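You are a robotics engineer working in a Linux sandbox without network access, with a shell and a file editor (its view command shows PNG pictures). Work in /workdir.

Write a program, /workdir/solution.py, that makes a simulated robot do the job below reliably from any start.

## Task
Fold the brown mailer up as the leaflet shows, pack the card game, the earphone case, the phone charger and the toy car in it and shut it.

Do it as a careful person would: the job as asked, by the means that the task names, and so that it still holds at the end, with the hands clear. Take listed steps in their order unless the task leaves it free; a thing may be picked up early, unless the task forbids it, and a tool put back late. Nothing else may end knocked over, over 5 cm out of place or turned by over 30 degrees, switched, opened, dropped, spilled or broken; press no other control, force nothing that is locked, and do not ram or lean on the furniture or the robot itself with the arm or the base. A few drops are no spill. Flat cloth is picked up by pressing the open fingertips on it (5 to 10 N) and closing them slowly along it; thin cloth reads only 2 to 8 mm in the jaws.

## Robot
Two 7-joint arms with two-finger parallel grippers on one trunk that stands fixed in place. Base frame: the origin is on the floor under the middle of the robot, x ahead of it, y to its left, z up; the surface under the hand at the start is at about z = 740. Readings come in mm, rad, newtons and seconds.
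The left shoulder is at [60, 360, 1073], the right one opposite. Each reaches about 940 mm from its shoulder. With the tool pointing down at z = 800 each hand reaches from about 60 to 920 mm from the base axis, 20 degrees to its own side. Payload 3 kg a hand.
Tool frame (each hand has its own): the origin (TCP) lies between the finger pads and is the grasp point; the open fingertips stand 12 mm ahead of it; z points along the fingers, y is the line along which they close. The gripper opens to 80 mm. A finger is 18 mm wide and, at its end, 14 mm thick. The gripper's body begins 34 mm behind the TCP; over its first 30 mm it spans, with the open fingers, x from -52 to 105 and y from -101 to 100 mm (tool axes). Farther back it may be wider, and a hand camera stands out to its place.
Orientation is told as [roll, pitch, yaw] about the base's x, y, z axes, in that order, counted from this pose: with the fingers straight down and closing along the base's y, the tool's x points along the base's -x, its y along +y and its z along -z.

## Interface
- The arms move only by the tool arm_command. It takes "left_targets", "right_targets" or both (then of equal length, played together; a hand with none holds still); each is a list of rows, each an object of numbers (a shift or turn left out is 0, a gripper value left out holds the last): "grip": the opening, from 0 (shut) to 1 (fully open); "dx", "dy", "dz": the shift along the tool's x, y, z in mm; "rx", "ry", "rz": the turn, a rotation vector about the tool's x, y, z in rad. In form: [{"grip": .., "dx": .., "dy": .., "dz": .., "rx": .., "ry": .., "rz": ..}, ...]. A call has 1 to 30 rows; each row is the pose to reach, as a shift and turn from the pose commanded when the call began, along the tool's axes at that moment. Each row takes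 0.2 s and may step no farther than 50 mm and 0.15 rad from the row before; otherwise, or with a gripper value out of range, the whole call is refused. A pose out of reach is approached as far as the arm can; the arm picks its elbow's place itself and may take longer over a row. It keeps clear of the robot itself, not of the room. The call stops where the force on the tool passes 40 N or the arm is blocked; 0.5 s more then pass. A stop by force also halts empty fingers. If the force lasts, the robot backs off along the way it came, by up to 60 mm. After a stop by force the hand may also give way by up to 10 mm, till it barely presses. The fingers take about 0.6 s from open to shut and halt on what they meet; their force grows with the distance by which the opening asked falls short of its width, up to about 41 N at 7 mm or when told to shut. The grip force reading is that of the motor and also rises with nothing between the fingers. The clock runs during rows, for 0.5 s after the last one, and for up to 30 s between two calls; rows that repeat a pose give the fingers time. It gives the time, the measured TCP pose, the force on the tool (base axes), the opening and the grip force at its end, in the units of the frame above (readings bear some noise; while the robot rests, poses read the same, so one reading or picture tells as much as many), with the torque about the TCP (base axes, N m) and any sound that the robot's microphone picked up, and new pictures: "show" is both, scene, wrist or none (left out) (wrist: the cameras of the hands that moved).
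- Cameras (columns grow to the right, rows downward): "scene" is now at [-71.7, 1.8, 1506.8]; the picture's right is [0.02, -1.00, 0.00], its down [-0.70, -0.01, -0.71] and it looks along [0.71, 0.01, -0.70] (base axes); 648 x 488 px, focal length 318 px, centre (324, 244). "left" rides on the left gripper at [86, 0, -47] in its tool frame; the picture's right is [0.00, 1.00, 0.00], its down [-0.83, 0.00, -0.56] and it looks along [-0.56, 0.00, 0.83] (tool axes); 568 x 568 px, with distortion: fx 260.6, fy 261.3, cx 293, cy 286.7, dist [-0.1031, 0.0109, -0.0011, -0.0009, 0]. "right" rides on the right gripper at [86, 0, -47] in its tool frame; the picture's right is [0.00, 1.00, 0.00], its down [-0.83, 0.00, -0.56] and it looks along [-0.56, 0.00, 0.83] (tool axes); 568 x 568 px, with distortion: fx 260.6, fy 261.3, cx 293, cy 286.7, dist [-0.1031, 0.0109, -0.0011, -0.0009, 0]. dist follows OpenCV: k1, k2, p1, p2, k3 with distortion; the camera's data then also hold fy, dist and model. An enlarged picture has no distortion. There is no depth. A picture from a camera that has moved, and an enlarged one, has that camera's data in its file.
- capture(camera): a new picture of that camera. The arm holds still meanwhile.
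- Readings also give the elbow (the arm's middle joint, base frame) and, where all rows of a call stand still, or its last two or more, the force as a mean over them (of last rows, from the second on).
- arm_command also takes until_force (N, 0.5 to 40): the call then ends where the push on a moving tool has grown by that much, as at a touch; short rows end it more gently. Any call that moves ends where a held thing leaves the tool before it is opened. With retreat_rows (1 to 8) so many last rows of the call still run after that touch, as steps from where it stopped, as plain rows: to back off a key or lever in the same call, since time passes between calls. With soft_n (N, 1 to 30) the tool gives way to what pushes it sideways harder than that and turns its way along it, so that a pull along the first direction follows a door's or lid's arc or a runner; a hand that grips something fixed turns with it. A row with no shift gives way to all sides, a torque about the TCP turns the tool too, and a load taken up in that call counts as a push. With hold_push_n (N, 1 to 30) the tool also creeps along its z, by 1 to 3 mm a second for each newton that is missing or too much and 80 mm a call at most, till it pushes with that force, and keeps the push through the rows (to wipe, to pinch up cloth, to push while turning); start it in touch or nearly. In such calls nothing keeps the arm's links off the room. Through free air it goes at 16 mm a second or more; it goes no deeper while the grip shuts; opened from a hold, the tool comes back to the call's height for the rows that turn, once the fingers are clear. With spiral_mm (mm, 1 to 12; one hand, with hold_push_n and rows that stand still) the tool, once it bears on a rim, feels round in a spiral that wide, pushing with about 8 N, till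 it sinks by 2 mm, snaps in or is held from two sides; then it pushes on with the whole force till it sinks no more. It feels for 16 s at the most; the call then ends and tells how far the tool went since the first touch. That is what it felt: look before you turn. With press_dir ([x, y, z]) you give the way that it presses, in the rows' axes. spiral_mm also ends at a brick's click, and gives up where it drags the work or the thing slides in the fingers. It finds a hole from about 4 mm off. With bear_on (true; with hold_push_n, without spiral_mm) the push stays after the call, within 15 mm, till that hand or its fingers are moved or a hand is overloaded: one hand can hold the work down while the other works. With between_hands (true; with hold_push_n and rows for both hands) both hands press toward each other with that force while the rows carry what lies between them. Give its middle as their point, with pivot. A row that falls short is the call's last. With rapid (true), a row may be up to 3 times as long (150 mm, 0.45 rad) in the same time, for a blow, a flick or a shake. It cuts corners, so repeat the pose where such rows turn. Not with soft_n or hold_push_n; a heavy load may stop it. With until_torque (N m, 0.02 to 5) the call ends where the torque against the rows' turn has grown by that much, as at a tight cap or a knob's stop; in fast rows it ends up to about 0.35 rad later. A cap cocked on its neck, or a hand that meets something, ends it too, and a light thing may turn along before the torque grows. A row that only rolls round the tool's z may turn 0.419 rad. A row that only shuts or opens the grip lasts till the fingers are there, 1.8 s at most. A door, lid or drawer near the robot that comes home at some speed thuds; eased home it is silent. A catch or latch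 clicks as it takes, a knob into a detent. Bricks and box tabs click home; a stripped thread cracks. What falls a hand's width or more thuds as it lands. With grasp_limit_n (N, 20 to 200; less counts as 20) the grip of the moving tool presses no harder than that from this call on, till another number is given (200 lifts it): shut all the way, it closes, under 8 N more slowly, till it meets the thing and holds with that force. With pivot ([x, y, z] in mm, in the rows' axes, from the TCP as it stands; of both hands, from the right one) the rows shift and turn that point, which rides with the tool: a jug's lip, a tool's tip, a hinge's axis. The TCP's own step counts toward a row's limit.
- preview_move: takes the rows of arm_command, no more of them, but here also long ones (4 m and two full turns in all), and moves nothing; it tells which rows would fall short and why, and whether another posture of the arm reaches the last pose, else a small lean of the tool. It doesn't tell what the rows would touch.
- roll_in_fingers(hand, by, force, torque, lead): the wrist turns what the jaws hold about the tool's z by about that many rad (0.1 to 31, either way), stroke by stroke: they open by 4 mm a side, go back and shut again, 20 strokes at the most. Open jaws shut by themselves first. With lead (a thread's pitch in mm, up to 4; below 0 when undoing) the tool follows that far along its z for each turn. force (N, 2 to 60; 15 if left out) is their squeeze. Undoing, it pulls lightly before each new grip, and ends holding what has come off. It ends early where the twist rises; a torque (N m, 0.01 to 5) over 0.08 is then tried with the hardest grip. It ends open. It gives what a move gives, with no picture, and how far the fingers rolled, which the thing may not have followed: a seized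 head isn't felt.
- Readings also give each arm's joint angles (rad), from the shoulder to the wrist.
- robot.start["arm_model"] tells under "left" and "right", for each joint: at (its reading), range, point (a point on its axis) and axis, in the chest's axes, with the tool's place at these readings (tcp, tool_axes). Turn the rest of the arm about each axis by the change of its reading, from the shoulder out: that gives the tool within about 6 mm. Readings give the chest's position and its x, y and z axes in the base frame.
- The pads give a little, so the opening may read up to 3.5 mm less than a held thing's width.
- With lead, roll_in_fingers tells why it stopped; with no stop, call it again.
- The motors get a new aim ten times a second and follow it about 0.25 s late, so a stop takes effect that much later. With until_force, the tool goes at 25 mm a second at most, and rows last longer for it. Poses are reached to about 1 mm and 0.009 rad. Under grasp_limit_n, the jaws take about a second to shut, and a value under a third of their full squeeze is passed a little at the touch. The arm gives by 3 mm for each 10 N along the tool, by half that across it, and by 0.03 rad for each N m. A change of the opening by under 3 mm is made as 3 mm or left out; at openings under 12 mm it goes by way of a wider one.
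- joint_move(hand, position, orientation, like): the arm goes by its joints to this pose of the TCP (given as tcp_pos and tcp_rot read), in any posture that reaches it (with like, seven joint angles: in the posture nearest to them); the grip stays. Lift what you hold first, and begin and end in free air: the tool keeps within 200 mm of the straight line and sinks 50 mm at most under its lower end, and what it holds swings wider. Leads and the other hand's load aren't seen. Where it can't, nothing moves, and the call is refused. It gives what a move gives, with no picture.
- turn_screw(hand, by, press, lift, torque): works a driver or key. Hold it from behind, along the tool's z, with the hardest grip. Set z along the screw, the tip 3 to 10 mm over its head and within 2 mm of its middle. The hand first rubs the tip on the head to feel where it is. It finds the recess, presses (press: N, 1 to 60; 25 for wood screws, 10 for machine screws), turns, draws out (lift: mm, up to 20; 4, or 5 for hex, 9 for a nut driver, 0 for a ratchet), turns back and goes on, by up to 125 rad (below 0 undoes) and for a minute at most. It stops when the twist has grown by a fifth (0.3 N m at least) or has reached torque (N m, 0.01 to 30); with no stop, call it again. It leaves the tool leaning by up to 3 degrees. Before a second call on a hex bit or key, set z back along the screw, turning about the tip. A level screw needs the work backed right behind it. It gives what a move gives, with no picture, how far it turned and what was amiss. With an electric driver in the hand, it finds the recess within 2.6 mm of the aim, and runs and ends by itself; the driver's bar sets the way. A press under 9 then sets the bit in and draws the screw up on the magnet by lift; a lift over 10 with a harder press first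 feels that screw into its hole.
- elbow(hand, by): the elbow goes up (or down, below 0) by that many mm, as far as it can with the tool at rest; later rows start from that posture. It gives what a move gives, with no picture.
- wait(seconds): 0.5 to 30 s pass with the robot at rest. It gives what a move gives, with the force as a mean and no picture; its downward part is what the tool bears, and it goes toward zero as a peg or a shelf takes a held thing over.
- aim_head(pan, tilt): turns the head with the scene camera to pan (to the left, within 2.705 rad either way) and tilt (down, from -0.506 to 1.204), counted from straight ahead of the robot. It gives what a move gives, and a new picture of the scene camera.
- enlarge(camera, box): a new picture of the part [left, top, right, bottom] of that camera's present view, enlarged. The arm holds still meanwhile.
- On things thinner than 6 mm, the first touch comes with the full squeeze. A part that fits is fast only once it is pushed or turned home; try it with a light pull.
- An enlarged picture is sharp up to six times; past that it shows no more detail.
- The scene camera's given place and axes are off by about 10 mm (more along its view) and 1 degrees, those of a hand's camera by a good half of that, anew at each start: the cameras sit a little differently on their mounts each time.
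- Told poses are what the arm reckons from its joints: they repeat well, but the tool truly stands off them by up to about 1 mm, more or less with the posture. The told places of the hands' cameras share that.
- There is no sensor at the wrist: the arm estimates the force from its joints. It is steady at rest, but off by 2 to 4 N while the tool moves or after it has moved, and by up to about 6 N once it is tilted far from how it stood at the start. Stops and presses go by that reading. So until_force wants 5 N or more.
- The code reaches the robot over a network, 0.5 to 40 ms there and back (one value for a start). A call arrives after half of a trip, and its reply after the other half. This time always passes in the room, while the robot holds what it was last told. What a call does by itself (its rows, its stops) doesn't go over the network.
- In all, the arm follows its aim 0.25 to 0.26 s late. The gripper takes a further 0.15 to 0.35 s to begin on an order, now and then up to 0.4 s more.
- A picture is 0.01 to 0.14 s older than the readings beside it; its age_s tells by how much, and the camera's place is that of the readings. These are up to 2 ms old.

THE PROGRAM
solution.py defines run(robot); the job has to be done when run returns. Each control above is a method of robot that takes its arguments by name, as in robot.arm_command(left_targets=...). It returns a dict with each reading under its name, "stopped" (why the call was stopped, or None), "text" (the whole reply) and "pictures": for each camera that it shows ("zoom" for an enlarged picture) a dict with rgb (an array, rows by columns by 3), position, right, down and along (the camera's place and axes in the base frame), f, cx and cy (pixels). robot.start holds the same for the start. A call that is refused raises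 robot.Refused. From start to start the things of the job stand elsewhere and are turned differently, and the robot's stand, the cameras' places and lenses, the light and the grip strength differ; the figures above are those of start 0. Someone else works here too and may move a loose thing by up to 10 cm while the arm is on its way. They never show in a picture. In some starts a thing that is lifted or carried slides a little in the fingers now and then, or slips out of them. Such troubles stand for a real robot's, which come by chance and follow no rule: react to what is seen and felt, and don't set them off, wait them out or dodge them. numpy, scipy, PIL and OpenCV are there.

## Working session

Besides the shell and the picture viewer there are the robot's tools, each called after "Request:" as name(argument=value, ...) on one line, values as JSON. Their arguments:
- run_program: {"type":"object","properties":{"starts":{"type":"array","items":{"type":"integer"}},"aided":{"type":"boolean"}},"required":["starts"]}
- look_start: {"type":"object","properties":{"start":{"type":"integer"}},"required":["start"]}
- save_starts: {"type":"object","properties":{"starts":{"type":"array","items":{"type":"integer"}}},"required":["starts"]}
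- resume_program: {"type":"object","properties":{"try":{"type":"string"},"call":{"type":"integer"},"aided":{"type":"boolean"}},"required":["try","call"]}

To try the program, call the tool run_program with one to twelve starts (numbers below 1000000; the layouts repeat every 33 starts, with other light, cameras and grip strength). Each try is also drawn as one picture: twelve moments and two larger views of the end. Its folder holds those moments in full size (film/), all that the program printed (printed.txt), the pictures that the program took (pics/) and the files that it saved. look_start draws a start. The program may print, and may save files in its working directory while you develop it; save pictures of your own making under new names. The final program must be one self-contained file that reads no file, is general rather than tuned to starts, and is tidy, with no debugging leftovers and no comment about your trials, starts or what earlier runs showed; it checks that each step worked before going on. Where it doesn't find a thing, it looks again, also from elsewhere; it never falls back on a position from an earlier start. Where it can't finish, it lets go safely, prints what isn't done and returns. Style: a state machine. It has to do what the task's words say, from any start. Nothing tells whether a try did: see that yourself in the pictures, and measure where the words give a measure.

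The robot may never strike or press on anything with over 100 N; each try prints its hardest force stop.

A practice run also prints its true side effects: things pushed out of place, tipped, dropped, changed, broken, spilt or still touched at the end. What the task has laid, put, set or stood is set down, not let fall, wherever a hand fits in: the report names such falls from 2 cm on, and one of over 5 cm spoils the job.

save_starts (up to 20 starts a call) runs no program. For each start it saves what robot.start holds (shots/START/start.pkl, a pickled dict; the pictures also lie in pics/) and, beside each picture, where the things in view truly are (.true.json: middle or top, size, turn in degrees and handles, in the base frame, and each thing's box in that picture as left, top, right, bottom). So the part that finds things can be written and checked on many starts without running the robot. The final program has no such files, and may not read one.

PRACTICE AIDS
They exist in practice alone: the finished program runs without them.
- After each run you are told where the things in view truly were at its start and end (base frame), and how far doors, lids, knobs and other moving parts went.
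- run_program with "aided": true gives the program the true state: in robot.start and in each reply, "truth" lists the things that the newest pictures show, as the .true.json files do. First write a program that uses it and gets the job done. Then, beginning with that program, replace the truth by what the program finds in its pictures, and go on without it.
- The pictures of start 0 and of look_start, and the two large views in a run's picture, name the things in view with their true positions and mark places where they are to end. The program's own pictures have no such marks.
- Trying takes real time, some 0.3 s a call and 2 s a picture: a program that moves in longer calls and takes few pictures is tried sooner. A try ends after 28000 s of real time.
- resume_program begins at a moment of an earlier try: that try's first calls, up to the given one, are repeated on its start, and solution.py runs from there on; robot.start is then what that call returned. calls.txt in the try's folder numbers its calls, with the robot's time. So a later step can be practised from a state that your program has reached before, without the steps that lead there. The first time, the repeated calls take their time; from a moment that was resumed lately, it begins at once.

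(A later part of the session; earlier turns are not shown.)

```bash
cd /workdir && cat src/c_arms.py src/d_moves.py
```

```text
# ---------------------------------------------------------------- poses

Pose = namedtuple("Pose", "position axes gap")
POINTING_DOWN = np.diag([-1.0, 1.0, -1.0])
TIP, CAMERA_EDGE, FAR_EDGE = (0, 0, 12), (9, 0, 12), (-9, 0, 12)


def tool(yaw=0.0, lean_x=0.0, lean_y=0.0):
    """Tool axes. At yaw 0 the camera is toward -x and the jaws close along y; the hand leans toward +x and +y."""
    return turn(-lean_y, lean_x) @ turn(z=yaw) @ POINTING_DOWN


def pose(at, axes, gap=None, point=TIP):
    """The pose that brings a point of the tool to a place."""
    return Pose(vec(*at) - axes @ vec(*point), axes, gap)


def sided(side, at, yaw, out=0.0, back=0.0, gap=None, point=TIP):
    """A pose as given for the right side, mirrored for the left."""
    axes = tool(90 + side * (yaw - 90), side * out, back)
    return pose(vec(*at) * (side, 1, 1), axes, gap, vec(*point) * (1, side, 1))


def shifted(p, x=0.0, y=0.0, z=0.0):
    return p._replace(position=p.position + (x, y, z))


def drawn_back(p, distance):
    return shifted(p, *-distance * p.axes[:, 2])


def swung(p, centre, x=0.0, y=0.0, z=0.0):
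    rotation = turn(x, y, z)
    return Pose(rotation @ (p.position - centre) + centre, rotation @ p.axes, p.gap)


def opened(p, gap):
    return p._replace(gap=gap)


def from_frame(p, place):
    """A pose in a thing's frame as one in the base frame."""
    return shifted(swung(p, np.zeros(3), z=place[2]), place[0], place[1], TABLE_Z)


def to_frame(p, place):
    return swung(shifted(p, -place[0], -place[1], -TABLE_Z), np.zeros(3), z=-place[2])


def rotation_between(a, b):
    return Rotation.from_matrix(a.axes.T @ b.axes).as_rotvec()


# ---------------------------------------------------------------- the arms

class Arms:
    """Moves the hands along poses that are given in the frame at self.place."""

    ROW_TURN, CALL_ROWS, CALL_TURN = 0.13, 30, 2.9

    def __init__(self, robot):
        self.robot, self.reading = robot, robot.start
        self.place = vec(0, 0, 0)
        self.aim = {side: self.measured(side) for side in HAND}
        self.clicks = 0

    def measured(self, side):
        axes = Rotation.from_euler("xyz", self.reading[f"{HAND[side]}_tcp_rot"]).as_matrix() @ POINTING_DOWN
        return Pose(vec(*self.reading[f"{HAND[side]}_tcp_pos"]), axes, None)

    def here(self, side, gap=None):
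        return opened(to_frame(self.aim[side], self.place), gap)

    def along(self, p, route):
        """The way of a pose that rides with the frame along a route of places."""
        return [to_frame(from_frame(p, place), self.place) for place in route]

    def gap(self, side):
        return self.reading[f"{HAND[side]}_finger_gap"]

    def wait(self, seconds):
        self.reading = self.robot.wait(seconds=seconds)

    def move(self, ways, step=40.0, **options):
        """Plays a list of poses for each hand named, in rows of at most `step` mm (one number, or one for each pose).

        Returns whether the hands met something, where that is asked for by until_force.
        """
        length = max(map(len, ways.values()))
        ways = {side: [from_frame(p, self.place) for p in way + way[-1:] * (length - len(way))]
                for side, way in ways.items()}
        steps = np.resize(step, length)
        while True:
            rows, reached = self.rows(ways, steps)
            stopped, done = self.send(rows, options)
            ways = {side: way[reached[done]:] for side, way in ways.items()}
            steps = steps[reached[done]:]
            if stopped and "left the tool" not in stopped:
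                if "until_force" in options:
                    return True
                raise StepFailed(f"a hand was stopped: {stopped}")
            if not len(steps):
                return False

    def rows(self, ways, steps):
        """The rows of the next call, and how many poses of the ways are reached after each number of rows."""
        rows, reached, last = [], [0], dict(self.aim)
        for number, step in enumerate(steps):
            legs = {side: (way[number].position - last[side].position, rotation_between(last[side], way[number]))
                    for side, way in ways.items()}
            count = int(np.ceil(max(max(np.linalg.norm(shift) / step, np.linalg.norm(spin) / self.ROW_TURN, 1)
                                    for shift, spin in legs.values()) - 1e-6))
            for part in np.arange(1, count + 1) / count:
                row = {side: Pose(last[side].position + part * shift, last[side].axes @ turn(*np.degrees(part * spin)),
                                  ways[side][number].gap) for side, (shift, spin) in legs.items()}
                if len(rows) == self.CALL_ROWS or any(
                        np.linalg.norm(rotation_between(self.aim[side], row[side])) > self.CALL_TURN for side in row):
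                    return rows, reached
                rows.append(row)
                reached.append(number + (part == 1))
            last = rows[-1]
        return rows, reached

    def send(self, rows, options):
        """One call. Returns why it stopped, if it did, and how many of its rows are done."""
        targets = {}
        for side in rows[0]:
            begin, listed = self.aim[side], []
            for row in rows:
                numbers = np.r_[begin.axes.T @ (row[side].position - begin.position), rotation_between(begin, row[side])]
                listed.append(dict(zip(("dx", "dy", "dz", "rx", "ry", "rz"), map(float, numbers))))
                if row[side].gap is not None:
                    listed[-1]["grip"] = float(np.clip(row[side].gap / 80, 0, 1))
            targets[f"{HAND[side]}_targets"] = listed
        self.reading = self.robot.arm_command(**targets, **options)
        lines = self.reading["text"].splitlines()
        self.clicks += sum(line.count("click") for line in lines if line.startswith("heard"))
        stopped = self.reading["stopped"] and next((line for line in lines if line.startswith("stopped")), "stopped")
        for side, wanted in rows[-1].items():
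            found = self.measured(side)
            astray = (np.linalg.norm(found.position - wanted.position) > 22
                      or np.linalg.norm(rotation_between(found, wanted)) > 0.1)
            self.aim[side] = found if stopped or astray else wanted
            if astray and not stopped:
                stopped = f"the {HAND[side]} hand fell short"
        at_row = re.search(r"stopped in row (\d+)", stopped or "")
        return stopped, int(at_row.group(1)) - 1 if at_row else len(rows)


# ---------------------------------------------------------------- sliding the flat blank

def drag_tips(place, sides, yaw):
    """Shut fingers that bear on the blank with one corner, side by side when the blank has the yaw given."""
    lean = 18 if place[0] < 540 else -18
    across = turn(z=-yaw)
    tips = {}
    for side in sides:
        axes = across @ tool(180 - 90 * side, lean)
        at = vec(15, 30, 0.3) + across @ vec(0, -100 * side * (len(sides) - 1), 0)
        tips[side] = pose(at, axes, 0, (0, 14 * np.sign(-axes[2, 1]), 12))
    return tips


def drag_blank(arms, tips, route):
    arms.move({side: [shifted(tip, z=z) for z in (70, 9, 0)] for side, tip in tips.items()}, step=(45, 30, 5))
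    arms.move({side: arms.along(tip, route) for side, tip in tips.items()}, step=14)
    arms.place = route[-1]
    arms.move({side: [shifted(tip, z=z) for z in (0, 12, 70)] for side, tip in tips.items()}, step=(10, 10, 40))


# ---------------------------------------------------------------- front and back wall
# A crease springs back by about half, so every flap is bent well past the angle at which it is to stay.
# These two folds are made with the blank's left part over the table's edge, where a finger gets under it.

def front_push(angle):
    """Shut fingers under the front wall's edge, and from 60 degrees on against its outer face."""
    c, s = cos_sin(angle)
    lean = np.interp(angle, (100, 170), (30, 18))
    axes = tool(90, np.interp(angle, (40, 80), (-8, 0)), -lean)
    if angle <= 60:
        return pose((-70, -48.5 - 58 * c - 1.5 * s, -12.4 + 58 * s - 1.5 * c), axes, 0, FAR_EDGE)
    r = np.interp(angle, (60, 120, 180), (42, 46, 47))
    rise = max(0, 18 * cos_sin(angle + lean - 180)[1])
    return pose((-70, -56.5 - r * c - 1.5 * s, 1.5 + r * s - 1.5 * c + rise), axes, 0, FAR_EDGE)


def fold_front(arms, most=147):
    def hold(z):
        return pose((52, 21, z), tool(270, 0, 26), 50, CAMERA_EDGE)

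    def finger(y, z):
        return pose((-70, y, z), tool(90, -8, -30), 0, FAR_EDGE)

    arms.move({LEFT: [hold(90), hold(45), hold(9), hold(5), hold(-5)],
               RIGHT: [finger(-130, 100), finger(-128, 55), finger(-126, 10), finger(-122, -8), finger(-112, -21)]},
              step=(40, 40, 40, 16, 6))
    angles = (0, 10, 20, 30, 40, 50, 60, 75, 90, 105, 120, 135, most)
    arms.move({RIGHT: [finger(-106.5, -21)] + [front_push(angle) for angle in angles]}, step=12)
    arms.wait(6)
    arms.move({RIGHT: [front_push(angle) for angle in (140, 120, 100, 80)] + [finger(-110, 75)]}, step=20)
    arms.move({LEFT: [hold(20), shifted(hold(80), y=90)], RIGHT: [finger(-112, 85), finger(-150, 130)]}, step=(10, 40))


def back_finger(y, z, lean, x=-62):
    return pose((x, y, z), tool(270, np.interp(x, (-60, -30), (-9, 0)), lean), 0, FAR_EDGE)


def back_push(angle, x=-62, lean=None):
    """Shut fingers under the back wall's top crease, and from 40 degrees on against its outer face."""
    c, s = cos_sin(angle)
    lean = lean or np.interp(angle, (0, 20, 45, 90), (45, 55, 62, 55))
    if angle <= 40:
        return back_finger(49.5 + 58 * c + 1.5 * s, -5.5 + 58 * s - 1.5 * c, lean, x)
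    r = np.interp(angle, (40, 90, 150), (47, 45, 47))
    return back_finger(56.5 + r * c + 1.5 * s, 1.5 + r * s - 1.5 * c, lean, x)


def fold_back(arms, most=165):
    """The left hand lifts the lid by its far end, slides down it to the back wall and pushes that over."""
    def hold(y, z, lean=24):
        return pose((45, y, z), tool(90, 0, -lean), 50, CAMERA_EDGE)

    arms.move({RIGHT: [hold(-40, 95), hold(5, 80), hold(-5, 30), hold(-18, 9), hold(-18, 5), hold(-18, -6)],
               LEFT: [back_finger(y, z, 30) for y, z in ((270, 120), (290, 75), (290, 45), (289, 10), (285, -8), (275, -21))]},
              step=(40, 40, 40, 40, 16, 6))
    arms.move({LEFT: [back_finger(*row) for row in (
        (268, -21, 30), (266, 5, 30), (260, 45, 30), (244, 88, 40), (220, 125, 52), (185, 150, 60),
        (155, 110, 60), (132, 60, 58), (120, 20, 52), (116, -5, 48))]}, step=25)
    arms.move({LEFT: [back_finger(107, -5, 48)] + [back_push(angle) for angle in (10, 20, 30, 40, 52, 65, 80)]}, step=14)
    arms.move({LEFT: [back_push(*row) for row in ((92, -60, 49), (105, -50, 42), (118, -30, 39), (128, -6, 38), (136, -8, 37))],
               RIGHT: [hold(-18, -6, lean) for lean in (25, 26, 27, 28, 29)]}, step=12)
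    arms.move({LEFT: [back_push(angle, -8, 36) for angle in (138, 141, 144, 146)],
               RIGHT: [hold(*row) for row in ((-16, 10, 29), (-10, 30, 30), (-8, 55, 32), (-4, 80, 35), (0, 88, 36),
                                              (-50, 80, 36), (-120, 80, 36), (-190, 110, 25))]},
              step=(14, 14, 14, 14, 14, 40, 40, 40))
    arms.move({LEFT: [back_push(angle, -8, lean) for angle, lean in ((148, 31), (154, 25), (160, 20), (most, 16))]}, step=8)
    arms.wait(12)
    arms.move({LEFT: [back_push(angle, -8, lean) for angle, lean in ((155, 22), (140, 30), (120, 37), (100, 38), (80, 38))]
               + [back_finger(115, 40, 38, -8), back_finger(215, 70, 38, -8)]}, step=25)


# ---------------------------------------------------------------- holding and carrying the box

Grip = namedtuple("Grip", "side x lean opening")


def on_front_wall(grip, angle=90.0, above=0.0, gap=0):
    """Jaws astride the front wall, x from its middle, with the hand leaning out to its own side."""
    c, s = cos_sin(angle)
    x, r = grip.x + above * np.tan(np.radians(grip.lean)), 41 + above
    return sided(grip.side, (x, -56.5 - r * c, 1.5 + r * s), 180, grip.lean, angle - 90, gap)


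def take_box(arms, grip, angle=90.0):
    way = [on_front_wall(grip, angle, above, grip.opening) for above in (90, 40, 0)]
    way += [on_front_wall(grip, angle)] * 3 + [on_front_wall(grip)]
    arms.move({grip.side: way}, step=(45, 40, 20, 10, 10, 10, 10))


def leave_box(arms, grip):
    wide = arms.here(grip.side, min(grip.opening, 30))
    arms.move({grip.side: [wide, wide, wide, drawn_back(wide, 65)]}, step=25)


def carry_box(arms, grip, route):
    """Takes the held box along a route of places, just off the table."""
    way = arms.along(arms.here(grip.side, 0), route)
    arms.move({grip.side: [shifted(p, z=4) for p in way] + way[-1:] * 2}, step=[12] + [30] * (len(way) - 1) + [10, 10])
    arms.place = route[-1]


# ---------------------------------------------------------------- ears and side walls

def front_ear_push(side, angle, clear=0.0):
    c, s = cos_sin(angle)
    r, d = np.interp(angle, (0, 40, 150), (44, 39, 38)), np.interp(angle, (0, 90, 165), (14, 13, 12)) + clear
    yaw, out = (np.interp(angle, (0, 120), values) for values in ((150, 138), (20, 8)))
    return sided(side, (90 + r * c + d * s, -56.5 + r * s - d * c, 32), yaw, out, 0, 0)


def back_ear_push(side, angle, clear=0.0):
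    c, s = cos_sin(angle)
    d, r, z, yaw, out, back = (np.interp(angle, (15, 60, 140), values) for values in (
        (19, 14, 10), (44, 39, 38), (28, 33, 34), (180, 152, 110), (34, 26, 7), (-22, -12, -13)))
    return sided(side, (90 + r * c + (d + clear) * s, 60 - r * s + (d + clear) * c, z), yaw, out, back, 0)


def fold_ears(arms, side):
    """Pushes both ears round onto their walls, then pinches the back one and draws the back wall in with it."""
    def pinch(y, z, gap):
        return sided(side, (91, y, z), 90, 0, -5, gap)

    arms.move({side: [sided(side, (150, -90, 100), 150, 20, 0, 0), front_ear_push(side, 0, 18)]})
    arms.move({side: [front_ear_push(side, angle) for angle in (0, 20, 40, 60, 80, 100, 120, 140, 155, 166)]}, step=14)
    arms.move({side: [shifted(front_ear_push(side, 155, 2), z=45), sided(side, (150, 10, 85), 165, 30, -10, 0),
                      sided(side, (180, 75, 50), 180, 34, -22), sided(side, (168, 104, 32), 180, 34, -22),
                      back_ear_push(side, -25, 6)]}, step=30)
    arms.move({side: [back_ear_push(side, angle) for angle in (-20, 0, 20, 40, 60, 80, 100, 120, 140, 155, 170, 180)]}, step=14)
    arms.move({side: [shifted(back_ear_push(side, 165, 2), z=45), pinch(25, 88, 44), pinch(25, 88, 44), pinch(36, 40, 44)]
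               + [pinch(36, 40, 0)] * 4}, step=25)
    arms.move({side: [swung(pinch(36, 40, 0), vec(0, 56.5, 1.5), x=angle) for angle in (6, 12, 16, 20)]}, until_force=12)
    wide = arms.here(side, 30)
    arms.move({side: [wide, wide, wide, shifted(wide, z=70)]}, step=25)


def on_inner_wall(wall, folds, r):
    """The point (x, z) of the inner wall's outer face, r from its crease, given the wall's and the two top folds' angles."""
    return (vec(93.3, 1.5) + 58 * cos_sin(wall) + 7 * cos_sin(wall + folds / 2)
            + r * cos_sin(wall + folds) + 1.5 * cos_sin(wall + folds - 90))


def side_finger(side, at, lean, gap, corner):
    """The inner finger at a point (x, z): its pad for corner 0, its back for corner 14."""
    return sided(side, (at[0], -5, at[1]), 90, lean, -7, gap, (0, gap / 2 + corner, 12))


def roll_side(arms, side):
    """The holding hand tips the box so that a finger gets under the side's end. That finger rolls it up and over."""
    grip = arms.here(-side, 0)

    def tipped(angle):
        return swung(grip, vec(-93 * side, 0, 0), y=-angle * side)

    def finger(*at):
        return side_finger(side, at, 22, 0, 14)

    arms.move({side: [finger(232, 90), finger(232, 40), finger(228, 22), finger(219, 15), finger(207, 15)],
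               -side: [grip, tipped(6.5)]}, step=(40, 40, 12, 12, 12))
    way = [finger(207, 22)] + [finger(*on_inner_wall(*angles, 57) - (5, 9)) for angles in ((16, 13), (24, 20))]
    way += [side_finger(side, on_inner_wall(wall, folds, r), lean, gap, corner) for wall, folds, r, lean, gap, corner in (
        (34, 28, 47, 25, 10, 14), (45, 36, 47, 25, 25, 14), (58, 48, 47, 25, 40, 14), (70, 60, 47, 25, 55, 14),
        (82, 72, 46, 25, 62, 12), (90, 85, 45, 25, 62, 6), (90, 100, 44, 22, 60, 0))]
    arms.move({side: way, -side: [tipped(5), grip]}, step=12)
    way = []
    for folds, lean in ((115, 14), (130, 5), (145, -4), (158, -10)):
        at = on_inner_wall(90, folds, 42)
        way.append(side_finger(side, at, lean, (98.5 - at[0]) / cos_sin(lean)[0] + 1, 0))
    way += [sided(side, (x, -5, 25), 90, lean, -7, gap) for x, lean, gap in (
        (88, -7, 19), (89, -4, 14), (90.5, -1, 9), (90.5, 0, 4), (90.5, 0, 4), (90.5, 0, 4))]
    arms.move({side: way}, step=[8] * 4 + [3] * 6)


def latch_side(arms, side, reach=115):
    """The inner finger pushes the inner wall out and down till its tabs meet their slots."""
    def jaws(x, z):
        return sided(side, (x, -28, z), 90, 0, 0, 30)

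    arms.move({side: [arms.here(side, 30), jaws(92, 27), jaws(reach, 27), jaws(reach, 20), jaws(reach, 10), jaws(reach, 10),
                      jaws(95, 12), jaws(89.8, 27)]}, step=(10, 20, 5, 3, 3, 3, 6, 10))


def leave_side(arms, side):
    arms.move({side: [sided(side, (89.8, -20, 100), 90, 0, 0, 30)]})


# ---------------------------------------------------------------- packing

Item = namedtuple("Item", "name looks_like length width height bevel grip_depth x floor")
ITEMS = (Item("card game", is_green, 68, 45, 17, 0, 10, -34, 3),
         Item("earphone case", blackness, 58, 44, 20, 4.5, 12, 33, 3),
         Item("toy car", is_red, 70, 30, 19, 4, 15, -34, 20),
         Item("phone charger", whiteness, 46, 36, 20, 2.5, 15, 33, 23))
CARRY_HEIGHT = 100.0


def on_item(item, floor, above, gap=None):
    """Jaws astride the item, in its own frame."""
    return pose((0, 0, floor + item.height - item.grip_depth + above), tool(), gap)


def pick_item(arms, item, floor):
    arms.move({RIGHT: [on_item(item, floor, item.grip_depth + 9, item.width + 10)]}, step=30)
    if arms.move({RIGHT: [on_item(item, floor, 0)]}, step=8, until_force=9):
        raise StepFailed(f"a finger came down on something beside the {item.name}")
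    arms.move({RIGHT: [on_item(item, floor, 0, 0)]}, grasp_limit_n=25)
    if abs(arms.gap(RIGHT) - item.width) > 7:
        raise StepFailed(f"the fingers did not close on the {item.name}")
    arms.move({RIGHT: [on_item(item, floor, above) for above in (15, 35)]}, step=(8, 20))


def in_box(item, above, gap=None):
    """The held item over its place. For the lower layer the hand leans so that it clears the side wall."""
    lean = -6 * np.sign(item.x) if item.floor < 10 else 0
    return pose((item.x, 2, item.floor + item.height / 2 + above), tool(90, lean), gap,
                (0, 0, 12 - item.grip_depth + item.height / 2))


def round_the_lid(far, height, gap=None):
    """The way from a point beside the box to its open top, in front of the lid and its wing."""
    x, y = far[:2]
    points = [(x, y)] + ([(max(0.8 * x, 240), -10)] if y > -10 else []) + [(min(x, 200), min(0.5 * y, -10))]
    return [pose((*point, z), tool(90), gap) for point, z in zip(points, np.linspace(height, 75, len(points)))]


def put_item(arms, item):
    arms.move({RIGHT: [in_box(item, 14)]}, step=25)
    arms.move({RIGHT: [in_box(item, -2)]}, step=5, until_force=7)
    if arms.here(RIGHT).position[2] - in_box(item, 0).position[2] > 10:
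        raise StepFailed(f"the {item.name} met something above its place")
    wide = arms.here(RIGHT, item.width + 8)
    arms.move({RIGHT: [wide, wide, wide, drawn_back(wide, 25), in_box(item, 110 - item.floor)]}, step=(10, 10, 10, 12, 30))


# ---------------------------------------------------------------- wings, tuck flap and lid
# The lid's slope is 0 when it is shut and 90 when it stands upright.

LID_HINGE = vec(0, 56.5, 59.4)


def rising(slope):
    c, s = cos_sin(slope)
    return vec(0, -c, s)


def with_lid(p, slope):
    """A pose that is given for the upright lid, taken along to another slope."""
    return swung(p, LID_HINGE, x=90 - slope)


def wing_fork(side, angle, slope, gap, r=31, up=70):
    astride = sided(side, LID_HINGE + (82 + r, 0, up), 180, 25, 0, gap)
    return with_lid(swung(astride, LID_HINGE + (82 * side, 0, 0), z=-side * angle), slope)


def wing_edge(angle):
    """Where a wing's free edge is: its x, and how far in front of the lid."""
    c, s = cos_sin(angle)
    return vec(82 + 49 * c + 1.5 * s, 49 * s - 1.5 * c)


def wing_push(side, angle, slope, clear=0.0):
    x, ahead = wing_edge(angle)
    at = LID_HINGE + (x + clear, 0, 0) + 72 * rising(slope) + ahead * rising(slope - 90)
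    return sided(side, at, 180, 35, np.interp(slope, (35, 110), (-20, 15)), 0, FAR_EDGE)


def wing_jaws(side, x, ahead, gap, slope, out=69, up=70):
    """Jaws across the lid's side edge, told by the front pad's upper corner."""
    return with_lid(sided(side, LID_HINGE + (x, -ahead, up), 180, out, 0, gap, (-9, gap / 2, 12)), slope)


def fold_wings(arms, slope=110.0):
    """Both hands bend the wings in, clamp them flat on the lid and stand the lid upright."""
    def both(make, rows, step):
        arms.move({side: [make(side, *row) for row in rows] for side in HAND}, step=step)

    def on_edge(side, angle, out, clear=0.0):
        return wing_jaws(side, *wing_edge(angle) + (clear, -10), 54, slope, out)

    def clamp(side, slope, up):
        return opened(wing_jaws(side, 52, 4.5, 6, slope, up=up), 0)

    both(sided, [((200, 50, 190), 180, 25, 10, 50)], 45)
    both(wing_fork, [(0, slope, 50, 85, 85), (0, slope, 50)], (40, 25))
    both(wing_fork, [(angle, slope, 6) for angle in (0, 0, 0, 0, 7, 14, 21, 28, 35, 42, 49, 55)], 40)
    slope -= 3
    both(wing_fork, [(42, slope, 6), (30, slope, 20), (22, slope, 36), (15, slope, 36, 80, 75)], 20)
    both(wing_push, [(20, slope, 25)] * 3 + [(20, slope, 8)], 20)
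    both(wing_push, [(angle, slope - angle / 45) for angle in (22, 35, 48, 60, 72, 88)], 9)
    slope -= 2
    both(wing_push, [(70, slope), (50, slope), (42, slope, 18)], 12)
    both(on_edge, [(42, 50, 22), (42, 60, 18), (42, 60, 18), (42, 60, 6), (45, 61), (60, 63), (75, 66), (90, 69)],
         [12] * 4 + [9] * 4)
    both(wing_jaws, [(*row, slope) for row in ((74, 39, 54), (67, 38, 44), (59, 35, 38), (54, 28, 30), (52, 19, 21), (52, 10, 12))], 5)
    both(clamp, [(slope, 70)] * 4 + [(upright, 68.5) for upright in np.linspace(slope, 90, 5)], 5)
    arms.wait(3)


def leave_wing(arms, side):
    way = [wing_jaws(side, *row, 90) for row in ((52, 12, 20), (55, 24, 36), (62, 35, 48), (75, 38, 50), (105, 38, 50))]
    arms.move({side: way + [wing_jaws(side, 140, 38, 50, 90, 50, 85)]}, step=(6, 6, 6, 10, 20, 30))


def across_lid(lean, out=24):
    return turn(x=-lean) @ tool(180, out)


def on_tuck(angle, slope, r):
    return LID_HINGE + 110 * rising(slope) + r * rising(slope - angle) + 1.5 * rising(slope - angle + 90)


def tuck_push(angle, slope, lean, r, corner):
    """The front finger on the tuck flap: its pad for corner 0, its back for corner 14."""
    return pose(on_tuck(angle, slope, r), across_lid(lean), 38, (9, 19 + corner, 12))


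def straddle(angle, slope, lean):
    """Jaws over the lid's front crease, with one fingertip on the tuck flap and one on the lid."""
    normal = rising(slope + 90)
    rear = on_tuck(angle, slope, 0) - LID_HINGE + 38 * rising(180 + lean)
    return tuck_push(angle, slope, lean, (1.5 - rear @ normal) / (rising(slope - angle) @ normal), 0)


def lid_push(slope, r, lean, gap, above=0.0):
    return pose(LID_HINGE + r * rising(slope) + (1.5 + above) * rising(slope + 90), across_lid(lean), gap, (9, -gap / 2, 12))


def backstop(y, z):
    return pose((0, y, z), tool(270, 0, 28), 70, FAR_EDGE)


def fold_tuck(arms):
    """The right hand leaves its wing and bends the tuck flap over, while the left one holds the lid."""
    leave_wing(arms, RIGHT)
    first = tuck_push(0, 90, 5, 43, 14)
    arms.move({RIGHT: [pose((140, 80, 215), across_lid(5, 40), 38), pose((80, 105, 235), across_lid(5), 38),
                       shifted(first, y=14, z=22), shifted(first, y=10)]}, step=(40, 40, 30, 15))
    way = [tuck_push(angle, 90, *row) for angle, *row in (
        (0, 5, 43, 14), (15, 7, 43, 14), (30, 9, 44, 14), (45, 11, 45, 14), (60, 13, 46, 14), (76, 15, 47, 14), (95, 17, 37, 0))]
    arms.move({RIGHT: way + [straddle(108, 90, 18), straddle(112, 90, 18)]}, step=7)
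    leave_wing(arms, LEFT)


def lower_lid(arms):
    """The right hand takes the lid down and leads the tuck flap in; the left one keeps the box from sliding."""
    arms.move({RIGHT: [straddle(112, *row) for row in ((82, 13), (74, 7), (66, 1), (58, -6), (50, -13), (44, -19))]}, step=8)
    arms.move({LEFT: [pose((-170, 110, 150), tool(350, -25, 15), 70), pose((-130, 105, 100), tool(300, -10, 20), 70),
                      shifted(backstop(80, 55), x=-25), backstop(72, 46), backstop(58, 46)]}, step=(40, 40, 40, 25, 8))
    way = [straddle(*row) for row in ((116, 40, -22), (120, 35, -24), (122, 30, -24), (121, 26, -24), (117, 22, -24))]
    way += [lid_push(slope, r, -24, gap) for slope, r, gap in ((20, 73, 46), (17, 72, 56), (13, 71, 64), (8, 70, 64))]
    arms.move({RIGHT: way + [lid_push(0, 69, -20, 64), lid_push(0, 69, -20, 64, -5)]}, step=[5] * 10 + [3])
    arms.move({RIGHT: [lid_push(0, 69, -20, 64, above) for above in (10, 90)],
               LEFT: [backstop(70, 55), pose((-70, 85, 110), tool(270, -10, 22), 70)]}, step=(8, 30))
```

```bash
cd /workdir && cat src/e_plan.py src/f_job.py
```

```text
# ---------------------------------------------------------------- where to work

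SHOULDER = {side: vec(60, -360 * side, 1073 - TABLE_Z) for side in HAND}
HAND_CORNERS = np.array([(x, y, z) for x in (-21, 21) for y in (-100, -50, 50, 100) for z in (-34, -90)]
                        + [(x, y, 12) for x in (-9, 9) for y in (-14, 14)] + [(105, 0, -50), (-53, 0, -45)], float)
TRAY_TOP = 32.0


class Rehearsal:
    """Stands in for the arms and notes the poses of some steps without moving anything."""

    def __init__(self, *steps):
        self.poses = {side: [] for side in HAND}
        for step, *arguments in steps:
            step(self, *arguments)

    def move(self, ways, **_):
        for side, way in ways.items():
            self.poses[side] += way

    def here(self, side, gap=None):
        return opened(self.poses[side][-1], gap)

    def wait(self, seconds):
        pass


def overreach(side, poses, places):
    """For each place of the frame, by how much the farthest pose lies beyond the arm's easy reach."""
    places = np.asarray(places, float).reshape(-1, 3)
    c, s = cos_sin(places[:, 2])
    x, y = (SHOULDER[side][:2] - places[:, :2]).T
    shoulders = np.stack([c * x + s * y, c * y - s * x, np.full(len(c), SHOULDER[side][2])], 1)
    wrists, fingers = np.array([(drawn_back(p, 210).position, p.axes[:, 2]) for p in poses]).swapaxes(0, 1)
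    offsets = shoulders[:, None] - wrists
    along = (offsets * fingers).sum(-1)
    aside = np.sqrt(np.maximum((offsets ** 2).sum(-1) - along ** 2, 0))
    return np.hypot(along, aside - 88).max(1) - 700


def within_reach(side, p, place):
    """The pose, drawn toward its shoulder as far as is needed to reach it."""
    toward = into_frame(SHOULDER[side], place) - p.position[:2]
    for _ in range(3):
        p = shifted(p, *max(overreach(side, [p], place)[0] + 10, 0) * toward / np.linalg.norm(toward))
    return p


def low_points(state, poses):
    """Where the mailer and the hands come low enough to meet the tray."""
    points = np.vstack(placed(MAILER, put_at(state, (0, 0, 0)), "points")) - (0, 0, TABLE_Z)
    points = np.vstack([points] + [p.position + HAND_CORNERS @ p.axes.T for way in poses.values() for p in way])
    points = points[points[:, 2] < TRAY_TOP, :2]
    return points[np.unique(np.round(points / 16), axis=0, return_index=True)[1]]


def trouble(places, points, poses, tray):
    """For each place, how much too near the tray and how much out of reach the work would be."""
    outside = np.abs(into_frame(onto_table(points, places), tray)) - TRAY_SIZE[:2] / 2
    clearance = (np.linalg.norm(outside.clip(0), axis=-1) + outside.max(-1).clip(None, 0)).min(-1)
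    return (22 - clearance).clip(0) + sum(overreach(side, way, places).clip(0) for side, way in poses.items() if way)


def combinations(*ranges):
    return np.stack(np.meshgrid(*ranges), -1).reshape(-1, len(ranges)).astype(float)


def choose_station(state, poses, tray, places, ideal, keep_free=np.zeros((0, 2))):
    """Of the places, the one nearest to the ideal where the hands can work. Staying put is worth something."""
    cost = (trouble(places, np.vstack([low_points(state, poses), keep_free]), poses, tray) / 4) ** 2
    cost += (((places - ideal) / (40, 150, 12)) ** 2).sum(1)
    cost += 3 * (places != place_of(state)).any(1)
    return places[cost.argmin()]


def choose_route(state, poses, tray, goal, edge):
    """A bent line of places from the mailer's to the goal, as short as tray, reach and edge allow, and its cost."""
    start, points = place_of(state), low_points(state, poses)
    change = vec(*(goal - start)[:2], wrap(goal[2] - start[2]))
    parts = np.linspace(0, 1, 13)[1:, None]
    bends = combinations(range(-80, 81, 20), range(-60, 181, 20), [0])
    routes = start + parts * change + np.sin(np.pi * parts) * bends[:, None]
    cost = (trouble(routes.reshape(-1, 3), points, poses, tray).reshape(len(routes), -1) ** 2).mean(1)
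    cost += ((edge + 25 - routes[..., 0].min(1)).clip(0)) ** 2 + np.linalg.norm(bends, axis=1) / 10
    return routes[cost.argmin()], cost.min()


# ---------------------------------------------------------------- the job

LOOK_HEIGHT = 250.0
TABLE_AREA = (400, 900, -200, 600)
TRAY_AREA = (430, 950, -520, 200)
OVERHANG = 33.0


def both_sides(part, value):
    return {f"{name} {part}": value for name in HAND.values()}


def side_up(side):
    angles = {"front ear": 90, "back ear": 90, "wall": 90, "top": 82, "inner wall": 98}
    return {f"{HAND[side]} {part}": angle for part, angle in angles.items()}


class Job:
    """The state machine. Each state does one step, checks it and names the state that follows."""

    TO_DO = {"survey": "finding the mailer", "align": "laying the blank at the table's edge",
             "front": "folding the front wall", "back": "folding the back wall",
             "left_side": "folding the left side", "right_side": "folding the right side",
             "pack": "packing the four things", "shut": "shutting the lid"}
    TRIES = 4

    def __init__(self, robot):
        self.robot, self.arms = robot, Arms(robot)
        self.cameras = {name: Camera(name) for name in ("left", "right", "scene")}
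        self.mailer = self.tray = self.edge = None
        self.loose = {}
        self.seen, self.packed = {}, 0

    def run(self):
        state, failures = "survey", Counter()
        while state != "done":
            step = state, self.packed
            try:
                if failures[step] and state != "survey":
                    self.look()
                state = getattr(self, state)()
            except (StepFailed, self.robot.Refused) as error:
                print(f"Trouble with {self.TO_DO[state]}: {error}")
                self.let_go()
                failures[step] += 1
                if failures[step] == self.TRIES:
                    names = list(self.TO_DO)
                    print("Not done:", ", ".join(self.TO_DO[name] for name in names[names.index(state):]))
                    return
        print("The mailer is folded, packed and shut.")

    # ------------------------------------------------------------ getting about

    def go(self, targets, over=0.0):
        """Takes hands to poses in the base frame, by way of a height where one is given."""
        arms, ways = self.arms, {}
        for side, target in targets.items():
            begin, end = arms.here(side), to_frame(target, arms.place)
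            ways[side] = [shifted(p, z=max(over - p.position[2], 0)) for p in (begin, end) if over] + [end, end]
        arms.move(ways, step=48)

    def lookout(self, side, middle, out=150.0, height=LOOK_HEIGHT):
        """A pose beside a point from which the hand's camera looks across it."""
        place = vec(np.clip(middle[0] - 20, 520, 680), middle[1], -90)
        return from_frame(within_reach(side, sided(side, (out, 0, height), 180, 12, 0, 80), place), place)

    def clear_height(self):
        return LOOK_HEIGHT - 15 if "back" in self.mailer else 0.0

    def let_go(self):
        """Opens the jaws a little and draws both hands back."""
        for side in HAND:
            wide = self.arms.here(side, min(self.arms.gap(side) + 12, 80))
            way = [wide] * 3 + [drawn_back(wide, 60)] * bool(wide.position[2] < LOOK_HEIGHT - 30)
            try:
                self.arms.move({side: way}, step=15)
            except (StepFailed, self.robot.Refused) as error:
                print(f"The {HAND[side]} hand could not draw back: {error}")

    # ------------------------------------------------------------ looking

    def view(self, name):
        return View(self.cameras[name], self.robot.capture(camera=name)["pictures"][name])

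    def middle(self):
        return onto_table([(0, 20 if "back" in self.mailer else 55)], place_of(self.mailer))[0]

    def look(self, *other_shapes):
        """Measures the mailer with both hands' cameras. It may be as expected or folded like one of the others."""
        for out, height in ((150, LOOK_HEIGHT), (210, 330), (150, LOOK_HEIGHT)):
            self.go({side: self.lookout(side, self.middle(), out, height) for side in HAND}, self.clear_height())
            if self.measure([self.view(name) for name in HAND.values()], other_shapes):
                return
            place, score = search(MAILER, self.mailer, self.view("scene"), is_brown, TABLE_AREA, range(0, 360, 6), 5)
            if score > 0.4:
                self.mailer = put_at(self.mailer, place)
        raise StepFailed("the mailer is not to be seen")

    def measure(self, views, other_shapes=()):
        doubt = dict(self.loose, x=15, y=15, yaw=6)
        yaws = self.mailer["yaw"] + np.arange(-40, 41, 4)
        found = max((search(MAILER, self.mailer, view, is_brown, around(place_of(self.mailer), 130), yaws, 4)
                     for view in views), key=lambda pair: pair[1])[0]
        guesses = [self.mailer, put_at(self.mailer, found)] + [dict(self.mailer, **shape) for shape in other_shapes]
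        best = max((fit(MAILER, guess, views, doubt) for guess in guesses), key=lambda result: result.share)
        if best.share < 0.4 or max(best.spread["x"], best.spread["y"]) > 3:
            return False
        self.mailer = best.state
        self.arms.place = place_of(best.state)
        return True

    def find_tray(self):
        place, score = search(TRAY, {}, self.view("scene"), is_brown, TRAY_AREA, range(0, 180, 4), 4, 12)
        if score > 0.5 and np.linalg.norm(place[:2] - self.middle()) > 170:
            self.tray = place

    def find_blank(self):
        """Finds the blank roughly with the head's camera, which looks about if need be."""
        pan, tilt = self.robot.start["head pan, tilt"]
        view = self.view("scene")
        for next_pan in (0.3, -0.2, 0.7, pan):
            view.balance((560, 900, -250, 600))
            place, score = search(MAILER, {}, view, is_brown, TABLE_AREA, range(0, 360, 6), 5)
            if score > 0.4:
                return place
            self.go({side: self.lookout(side, (540, 0), 450) for side in HAND})
            view = View(self.cameras["scene"], self.robot.aim_head(pan=next_pan, tilt=tilt)["pictures"]["scene"])
        raise StepFailed("the blank is not to be seen")

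    def survey(self):
        """Sees the blank from four sides. Its known outline then tells how the cameras sit on their mounts."""
        place = self.find_blank()
        self.mailer = put_at({}, place)
        frame = vec(np.clip(self.middle()[0], 600, 720), min(self.middle()[1], 270), -90)
        self.go({side: from_frame(sided(side, (135, -130, 240), 90, 0, 0, 80), frame) for side in HAND})
        views = [self.view(name) for name in HAND.values()]
        for view in views:
            view.balance((place[0] - 100, place[0] + 220, place[1] - 450, place[1] + 450))
        self.go({side: self.lookout(side, self.middle(), 170, 200) for side in HAND})
        views += [self.view(name) for name in HAND.values()]
        places = np.array([search(MAILER, {}, view, is_brown, around(place, 150), place[2] + np.arange(-30, 31, 3), 4)[0]
                           for view in views])
        places[:, 2] = place[2] + wrap(places[:, 2] - place[2])
        if np.ptp(places, axis=0).max() > 40:
            raise StepFailed("the pictures do not agree on where the blank is")
        hands = [self.cameras[name] for name in HAND.values()]
        result = fit(MAILER, put_at({}, np.median(places, 0)), views, dict(x=20, y=20, yaw=5), (16, 10, 6, 4, 3, 3), hands)
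        edges = [edge for view in views[:2] if (edge := find_table_edge(view, result.state["x"] + 20))]
        if result.share < 0.55 or not edges:
            raise StepFailed("the blank's outline or the table's edge is unclear")
        self.mailer, self.edge = result.state, np.mean(edges, 0)
        self.calibrate_head()
        self.find_tray()
        if self.tray is None:
            self.robot.aim_head(pan=-0.2, tilt=self.robot.start["head pan, tilt"][1])
            raise StepFailed("the tray is not to be seen")
        return "align"

    def calibrate_head(self):
        view = self.view("scene")
        yaws = self.mailer["yaw"] + np.arange(-6, 7, 3)
        place, _ = search(MAILER, {}, view, is_brown, around(place_of(self.mailer), 90), yaws, 4)
        view.camera.mount[:3] += view.axes @ vec(*(place_of(self.mailer) - place)[:2], 0)
        fit(MAILER, self.mailer, [view], dict(x=0.1), (6, 4, 3, 3), [view.camera])

    # ------------------------------------------------------------ moving the mailer

    def edge_at(self, y):
        return self.edge[0] + self.edge[1] * y

    def edge_station(self):
        """Where the blank's left part hangs over the table's edge, and whether it lies there."""
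        yaw = 2 - np.degrees(self.edge[1])
        places = np.array([(self.edge_at(y) + OVERHANG, y, yaw) for y in range(0, 400, 10)])
        poses = Rehearsal((fold_front,), (fold_back,)).poses
        station = choose_station(put_at({}, (0, 0, 0)), poses, self.tray, places, (places[0, 0], 150, yaw))
        return station, (np.abs(place_of(self.mailer) - station) < (7, 18, 2.5)).all()

    def bring(self, poses, ideal_yaw, keep_free=np.zeros((0, 2)), yaws=range(-135, -55, 5)):
        """Carries the box to a place on the table where these poses can be taken."""
        self.find_tray()
        edge = self.edge_at(200)
        places = np.vstack([combinations(edge + np.arange(62, 160, 10), range(0, 400, 10), yaws), place_of(self.mailer)])
        places = places[onto_table(MAILER["base"].outline, places)[..., 0].min(1) > edge]
        self.carry(choose_station(self.mailer, poses, self.tray, places, (570, 100, ideal_yaw), keep_free))

    def carry(self, station):
        arms = self.arms
        for _ in range(3):
            if (np.abs(place_of(self.mailer) - station) < (6, 12, 4)).all():
                return
            grips = [Grip(side, 0, 4, 16) if self.packed else Grip(side, 30, 4, 36) for side in (RIGHT, LEFT)]
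            routes = [choose_route(self.mailer, {grip.side: [on_front_wall(grip)]}, self.tray, station, self.edge_at(200))
                      for grip in grips]
            choice = int(routes[1][1] + 5 < routes[0][1])
            grip, route = grips[choice], routes[choice][0]
            farthest = grip.side * np.max(grip.side * np.r_[route[:, 1], self.mailer["y"]])
            self.go({-grip.side: self.lookout(-grip.side, (560, farthest), 310)})
            self.go({grip.side: from_frame(on_front_wall(grip, 90, 180, grip.opening), arms.place)})
            self.hold(grip)
            carry_box(arms, grip, route)
            self.mailer = put_at(self.mailer, route[-1])
            leave_box(arms, grip)
            self.look()

    def hold(self, grip):
        take_box(self.arms, grip, self.mailer["front"])
        if self.arms.gap(grip.side) > 8:
            raise StepFailed("the jaws did not close on the front wall")

    def align(self):
        """Slides the flat blank to the table's edge with the fingertips, in as many goes as it takes."""
        for _ in range(7):
            station, there = self.edge_station()
            if there:
                return "front"
            place = place_of(self.mailer)
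            change = np.clip(wrap(station[2] - place[2]), -60, 60)
            goal = vec(station[0] + 0.7 * max(abs(station[2] - place[2]) - 25, 0), station[1], place[2] + change)
            tips = drag_tips(place, list(HAND), place[2] + change / 2)
            if overreach(RIGHT, [tips[RIGHT]], place)[0] > 0:
                tips, goal = drag_tips(place, [LEFT], place[2]), vec(station[0] + 30, station[1] + 30, place[2])
                self.go({RIGHT: self.lookout(RIGHT, goal, 310)})
            route, _ = choose_route(self.mailer, {side: [tip] for side, tip in tips.items()}, self.tray, goal, self.edge_at(200))
            self.arms.place = place
            drag_blank(self.arms, tips, route)
            self.mailer = put_at(self.mailer, route[-1])
            self.look()
        raise StepFailed("the blank does not follow the fingers")

    # ------------------------------------------------------------ folding

    def front(self):
        self.loose.update(both_sides("front ear", 15), front=12)
        fold_front(self.arms)
        self.mailer.update(both_sides("front ear", -15), front=82)
        self.look({"front": 45}, dict(both_sides("front ear", 0), front=0))
        if self.mailer["front"] < 68:
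            raise StepFailed("the front wall does not stay up")
        return "back"

    def back(self):
        self.loose.update(both_sides("back ear", 15), **both_sides("wing", 5), back=10, lid=12, tuck=8)
        fold_back(self.arms)
        self.mailer.update(both_sides("back ear", -28), back=90, lid=-18)
        self.look({"back": 65}, dict(both_sides("back ear", 0), back=0, lid=0))
        if self.mailer["back"] < 72:
            raise StepFailed("the back wall does not stay up")
        return "left_side"

    def left_side(self):
        self.fold_side(LEFT, Grip(RIGHT, 69, 31, 36))
        return "right_side"

    def right_side(self):
        self.fold_side(RIGHT, Grip(LEFT, 57, 31, 36))
        return "pack"

    def fold_side(self, side, grip):
        arms = self.arms
        self.bring(Rehearsal((take_box, grip), (fold_ears, side), (roll_side, side), (latch_side, side)).poses, -90 + 6 * side)
        self.hold(grip)
        fold_ears(arms, side)
        arms.clicks = 0
        roll_side(arms, side)
        for reach in (115, 119, 123):
            if arms.clicks < 2:
                latch_side(arms, side, reach)
        leave_side(arms, side)
        leave_box(arms, grip)
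        if not arms.clicks:
            raise StepFailed("the tabs did not click into their slots")
        self.mailer.update(side_up(side), front=90, back=90)
        self.loose.update(front=2, back=2)
        for part in side_up(side):
            self.loose.pop(part, None)
        self.look()

    # ------------------------------------------------------------ packing and shutting

    def floor_at(self, place):
        return TRAY_FLOOR if (np.abs(into_frame(place, self.tray)) < TRAY_SIZE[:2] / 2).all() else 0.0

    def spot(self, item, view, area, floor):
        """The item's place in an area of a view, or None."""
        shape = block(item.length, item.width, item.height, floor, item.bevel)
        place, score = search(shape, {}, view, item.looks_like, area, range(0, 180, 10), 2.5, floor + item.height)
        place, _ = search(shape, {}, view, item.looks_like, around(place, 6), place[2] + np.arange(-12, 13, 2), 0.8,
                          floor + item.height)
        return vec(place[0], place[1], (place[2] + 55) % 180 - 55) if score > 0.42 else None

    def look_for(self, item):
        """Looks over the tray, and if the item is not there, over the table between tray and box."""
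        for middle, reach in ((self.tray[:2], 110), (self.tray[:2], 220), ((self.tray[:2] + self.middle()) / 2, 200)):
            frame = vec(*middle, 0)
            self.go({RIGHT: from_frame(within_reach(RIGHT, pose((-30, 0, 235), tool(), 80), frame), frame)}, LOOK_HEIGHT)
            view = self.view("right")
            self.seen = {other.name: self.spot(other, view, around(middle, reach), TRAY_FLOOR) for other in ITEMS[self.packed:]}
            if self.seen[item.name] is not None:
                return
        raise StepFailed(f"the {item.name} is not to be seen")

    def close_in(self, item):
        """Hovers over the item until a picture shows it right under the fingers. Returns its floor."""
        for _ in range(5):
            if self.seen.get(item.name) is None:
                self.look_for(item)
            place = self.seen.pop(item.name)
            floor = self.floor_at(place)
            self.go({RIGHT: from_frame(on_item(item, floor, CARRY_HEIGHT, item.width + 10), place)})
            found = self.seen[item.name] = self.spot(item, self.view("right"), around(place, 70), floor)
            if found is not None and np.linalg.norm(found[:2] - place[:2]) < 15 and abs(wrap(2 * (found[2] - place[2]))) < 40:
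                self.arms.place = vec(*found[:2], place[2] + wrap(2 * (found[2] - place[2])) / 2)
                del self.seen[item.name]
                return floor
        raise StepFailed(f"the {item.name} does not stay in sight")

    def pack(self):
        arms, item = self.arms, ITEMS[self.packed]
        if not self.packed:
            behind_lid = combinations(np.linspace(-170, 170, 7), np.linspace(-100, 400, 9))
            self.bring({RIGHT: [in_box(each, 80) for each in ITEMS]}, -92, behind_lid, range(-115, 1, 5))
        self.go({LEFT: self.lookout(LEFT, self.middle(), 240)})
        floor = self.close_in(item)
        pick_item(arms, item, floor)
        arms.place = place_of(self.mailer)
        arms.move({RIGHT: round_the_lid(arms.here(RIGHT).position, 50) + [in_box(item, 75 - item.floor)]}, step=35)
        if arms.gap(RIGHT) < item.width - 8:
            raise StepFailed(f"the {item.name} slipped out of the fingers")
        put_item(arms, item)
        views = [self.view(name) for name in HAND.values()]
        self.measure(views)
        target = onto_table([(item.x, 2)], arms.place)[0]
        if self.spot(item, views[1], around(target, 15), item.floor) is None:
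            raise StepFailed(f"the {item.name} is not at its place in the box")
        self.packed += 1
        if self.packed == len(ITEMS):
            arms.move({RIGHT: [arms.here(RIGHT)]}, grasp_limit_n=200)
            self.look()
            return "shut"
        following = self.seen.get(ITEMS[self.packed].name)
        way = round_the_lid(into_frame(self.tray if following is None else following, arms.place), 0)
        arms.move({RIGHT: [p._replace(position=vec(*p.position[:2], 125)) for p in way[:0:-1]]}, step=48)
        return "pack"

    def shut(self):
        self.bring(Rehearsal((fold_wings,), (fold_tuck,), (lower_lid,)).poses, -92)
        fold_wings(self.arms, 180 - self.mailer["back"] - self.mailer["lid"])
        fold_tuck(self.arms)
        lower_lid(self.arms)
        self.mailer.update(both_sides("wing", 100), lid=90, tuck=90)
        self.look({"lid": 70}, {"lid": 40})
        if self.mailer["lid"] < 84:
            raise StepFailed("the lid does not stay shut")
        return "done"


def run(robot):
    Job(robot).run()
```

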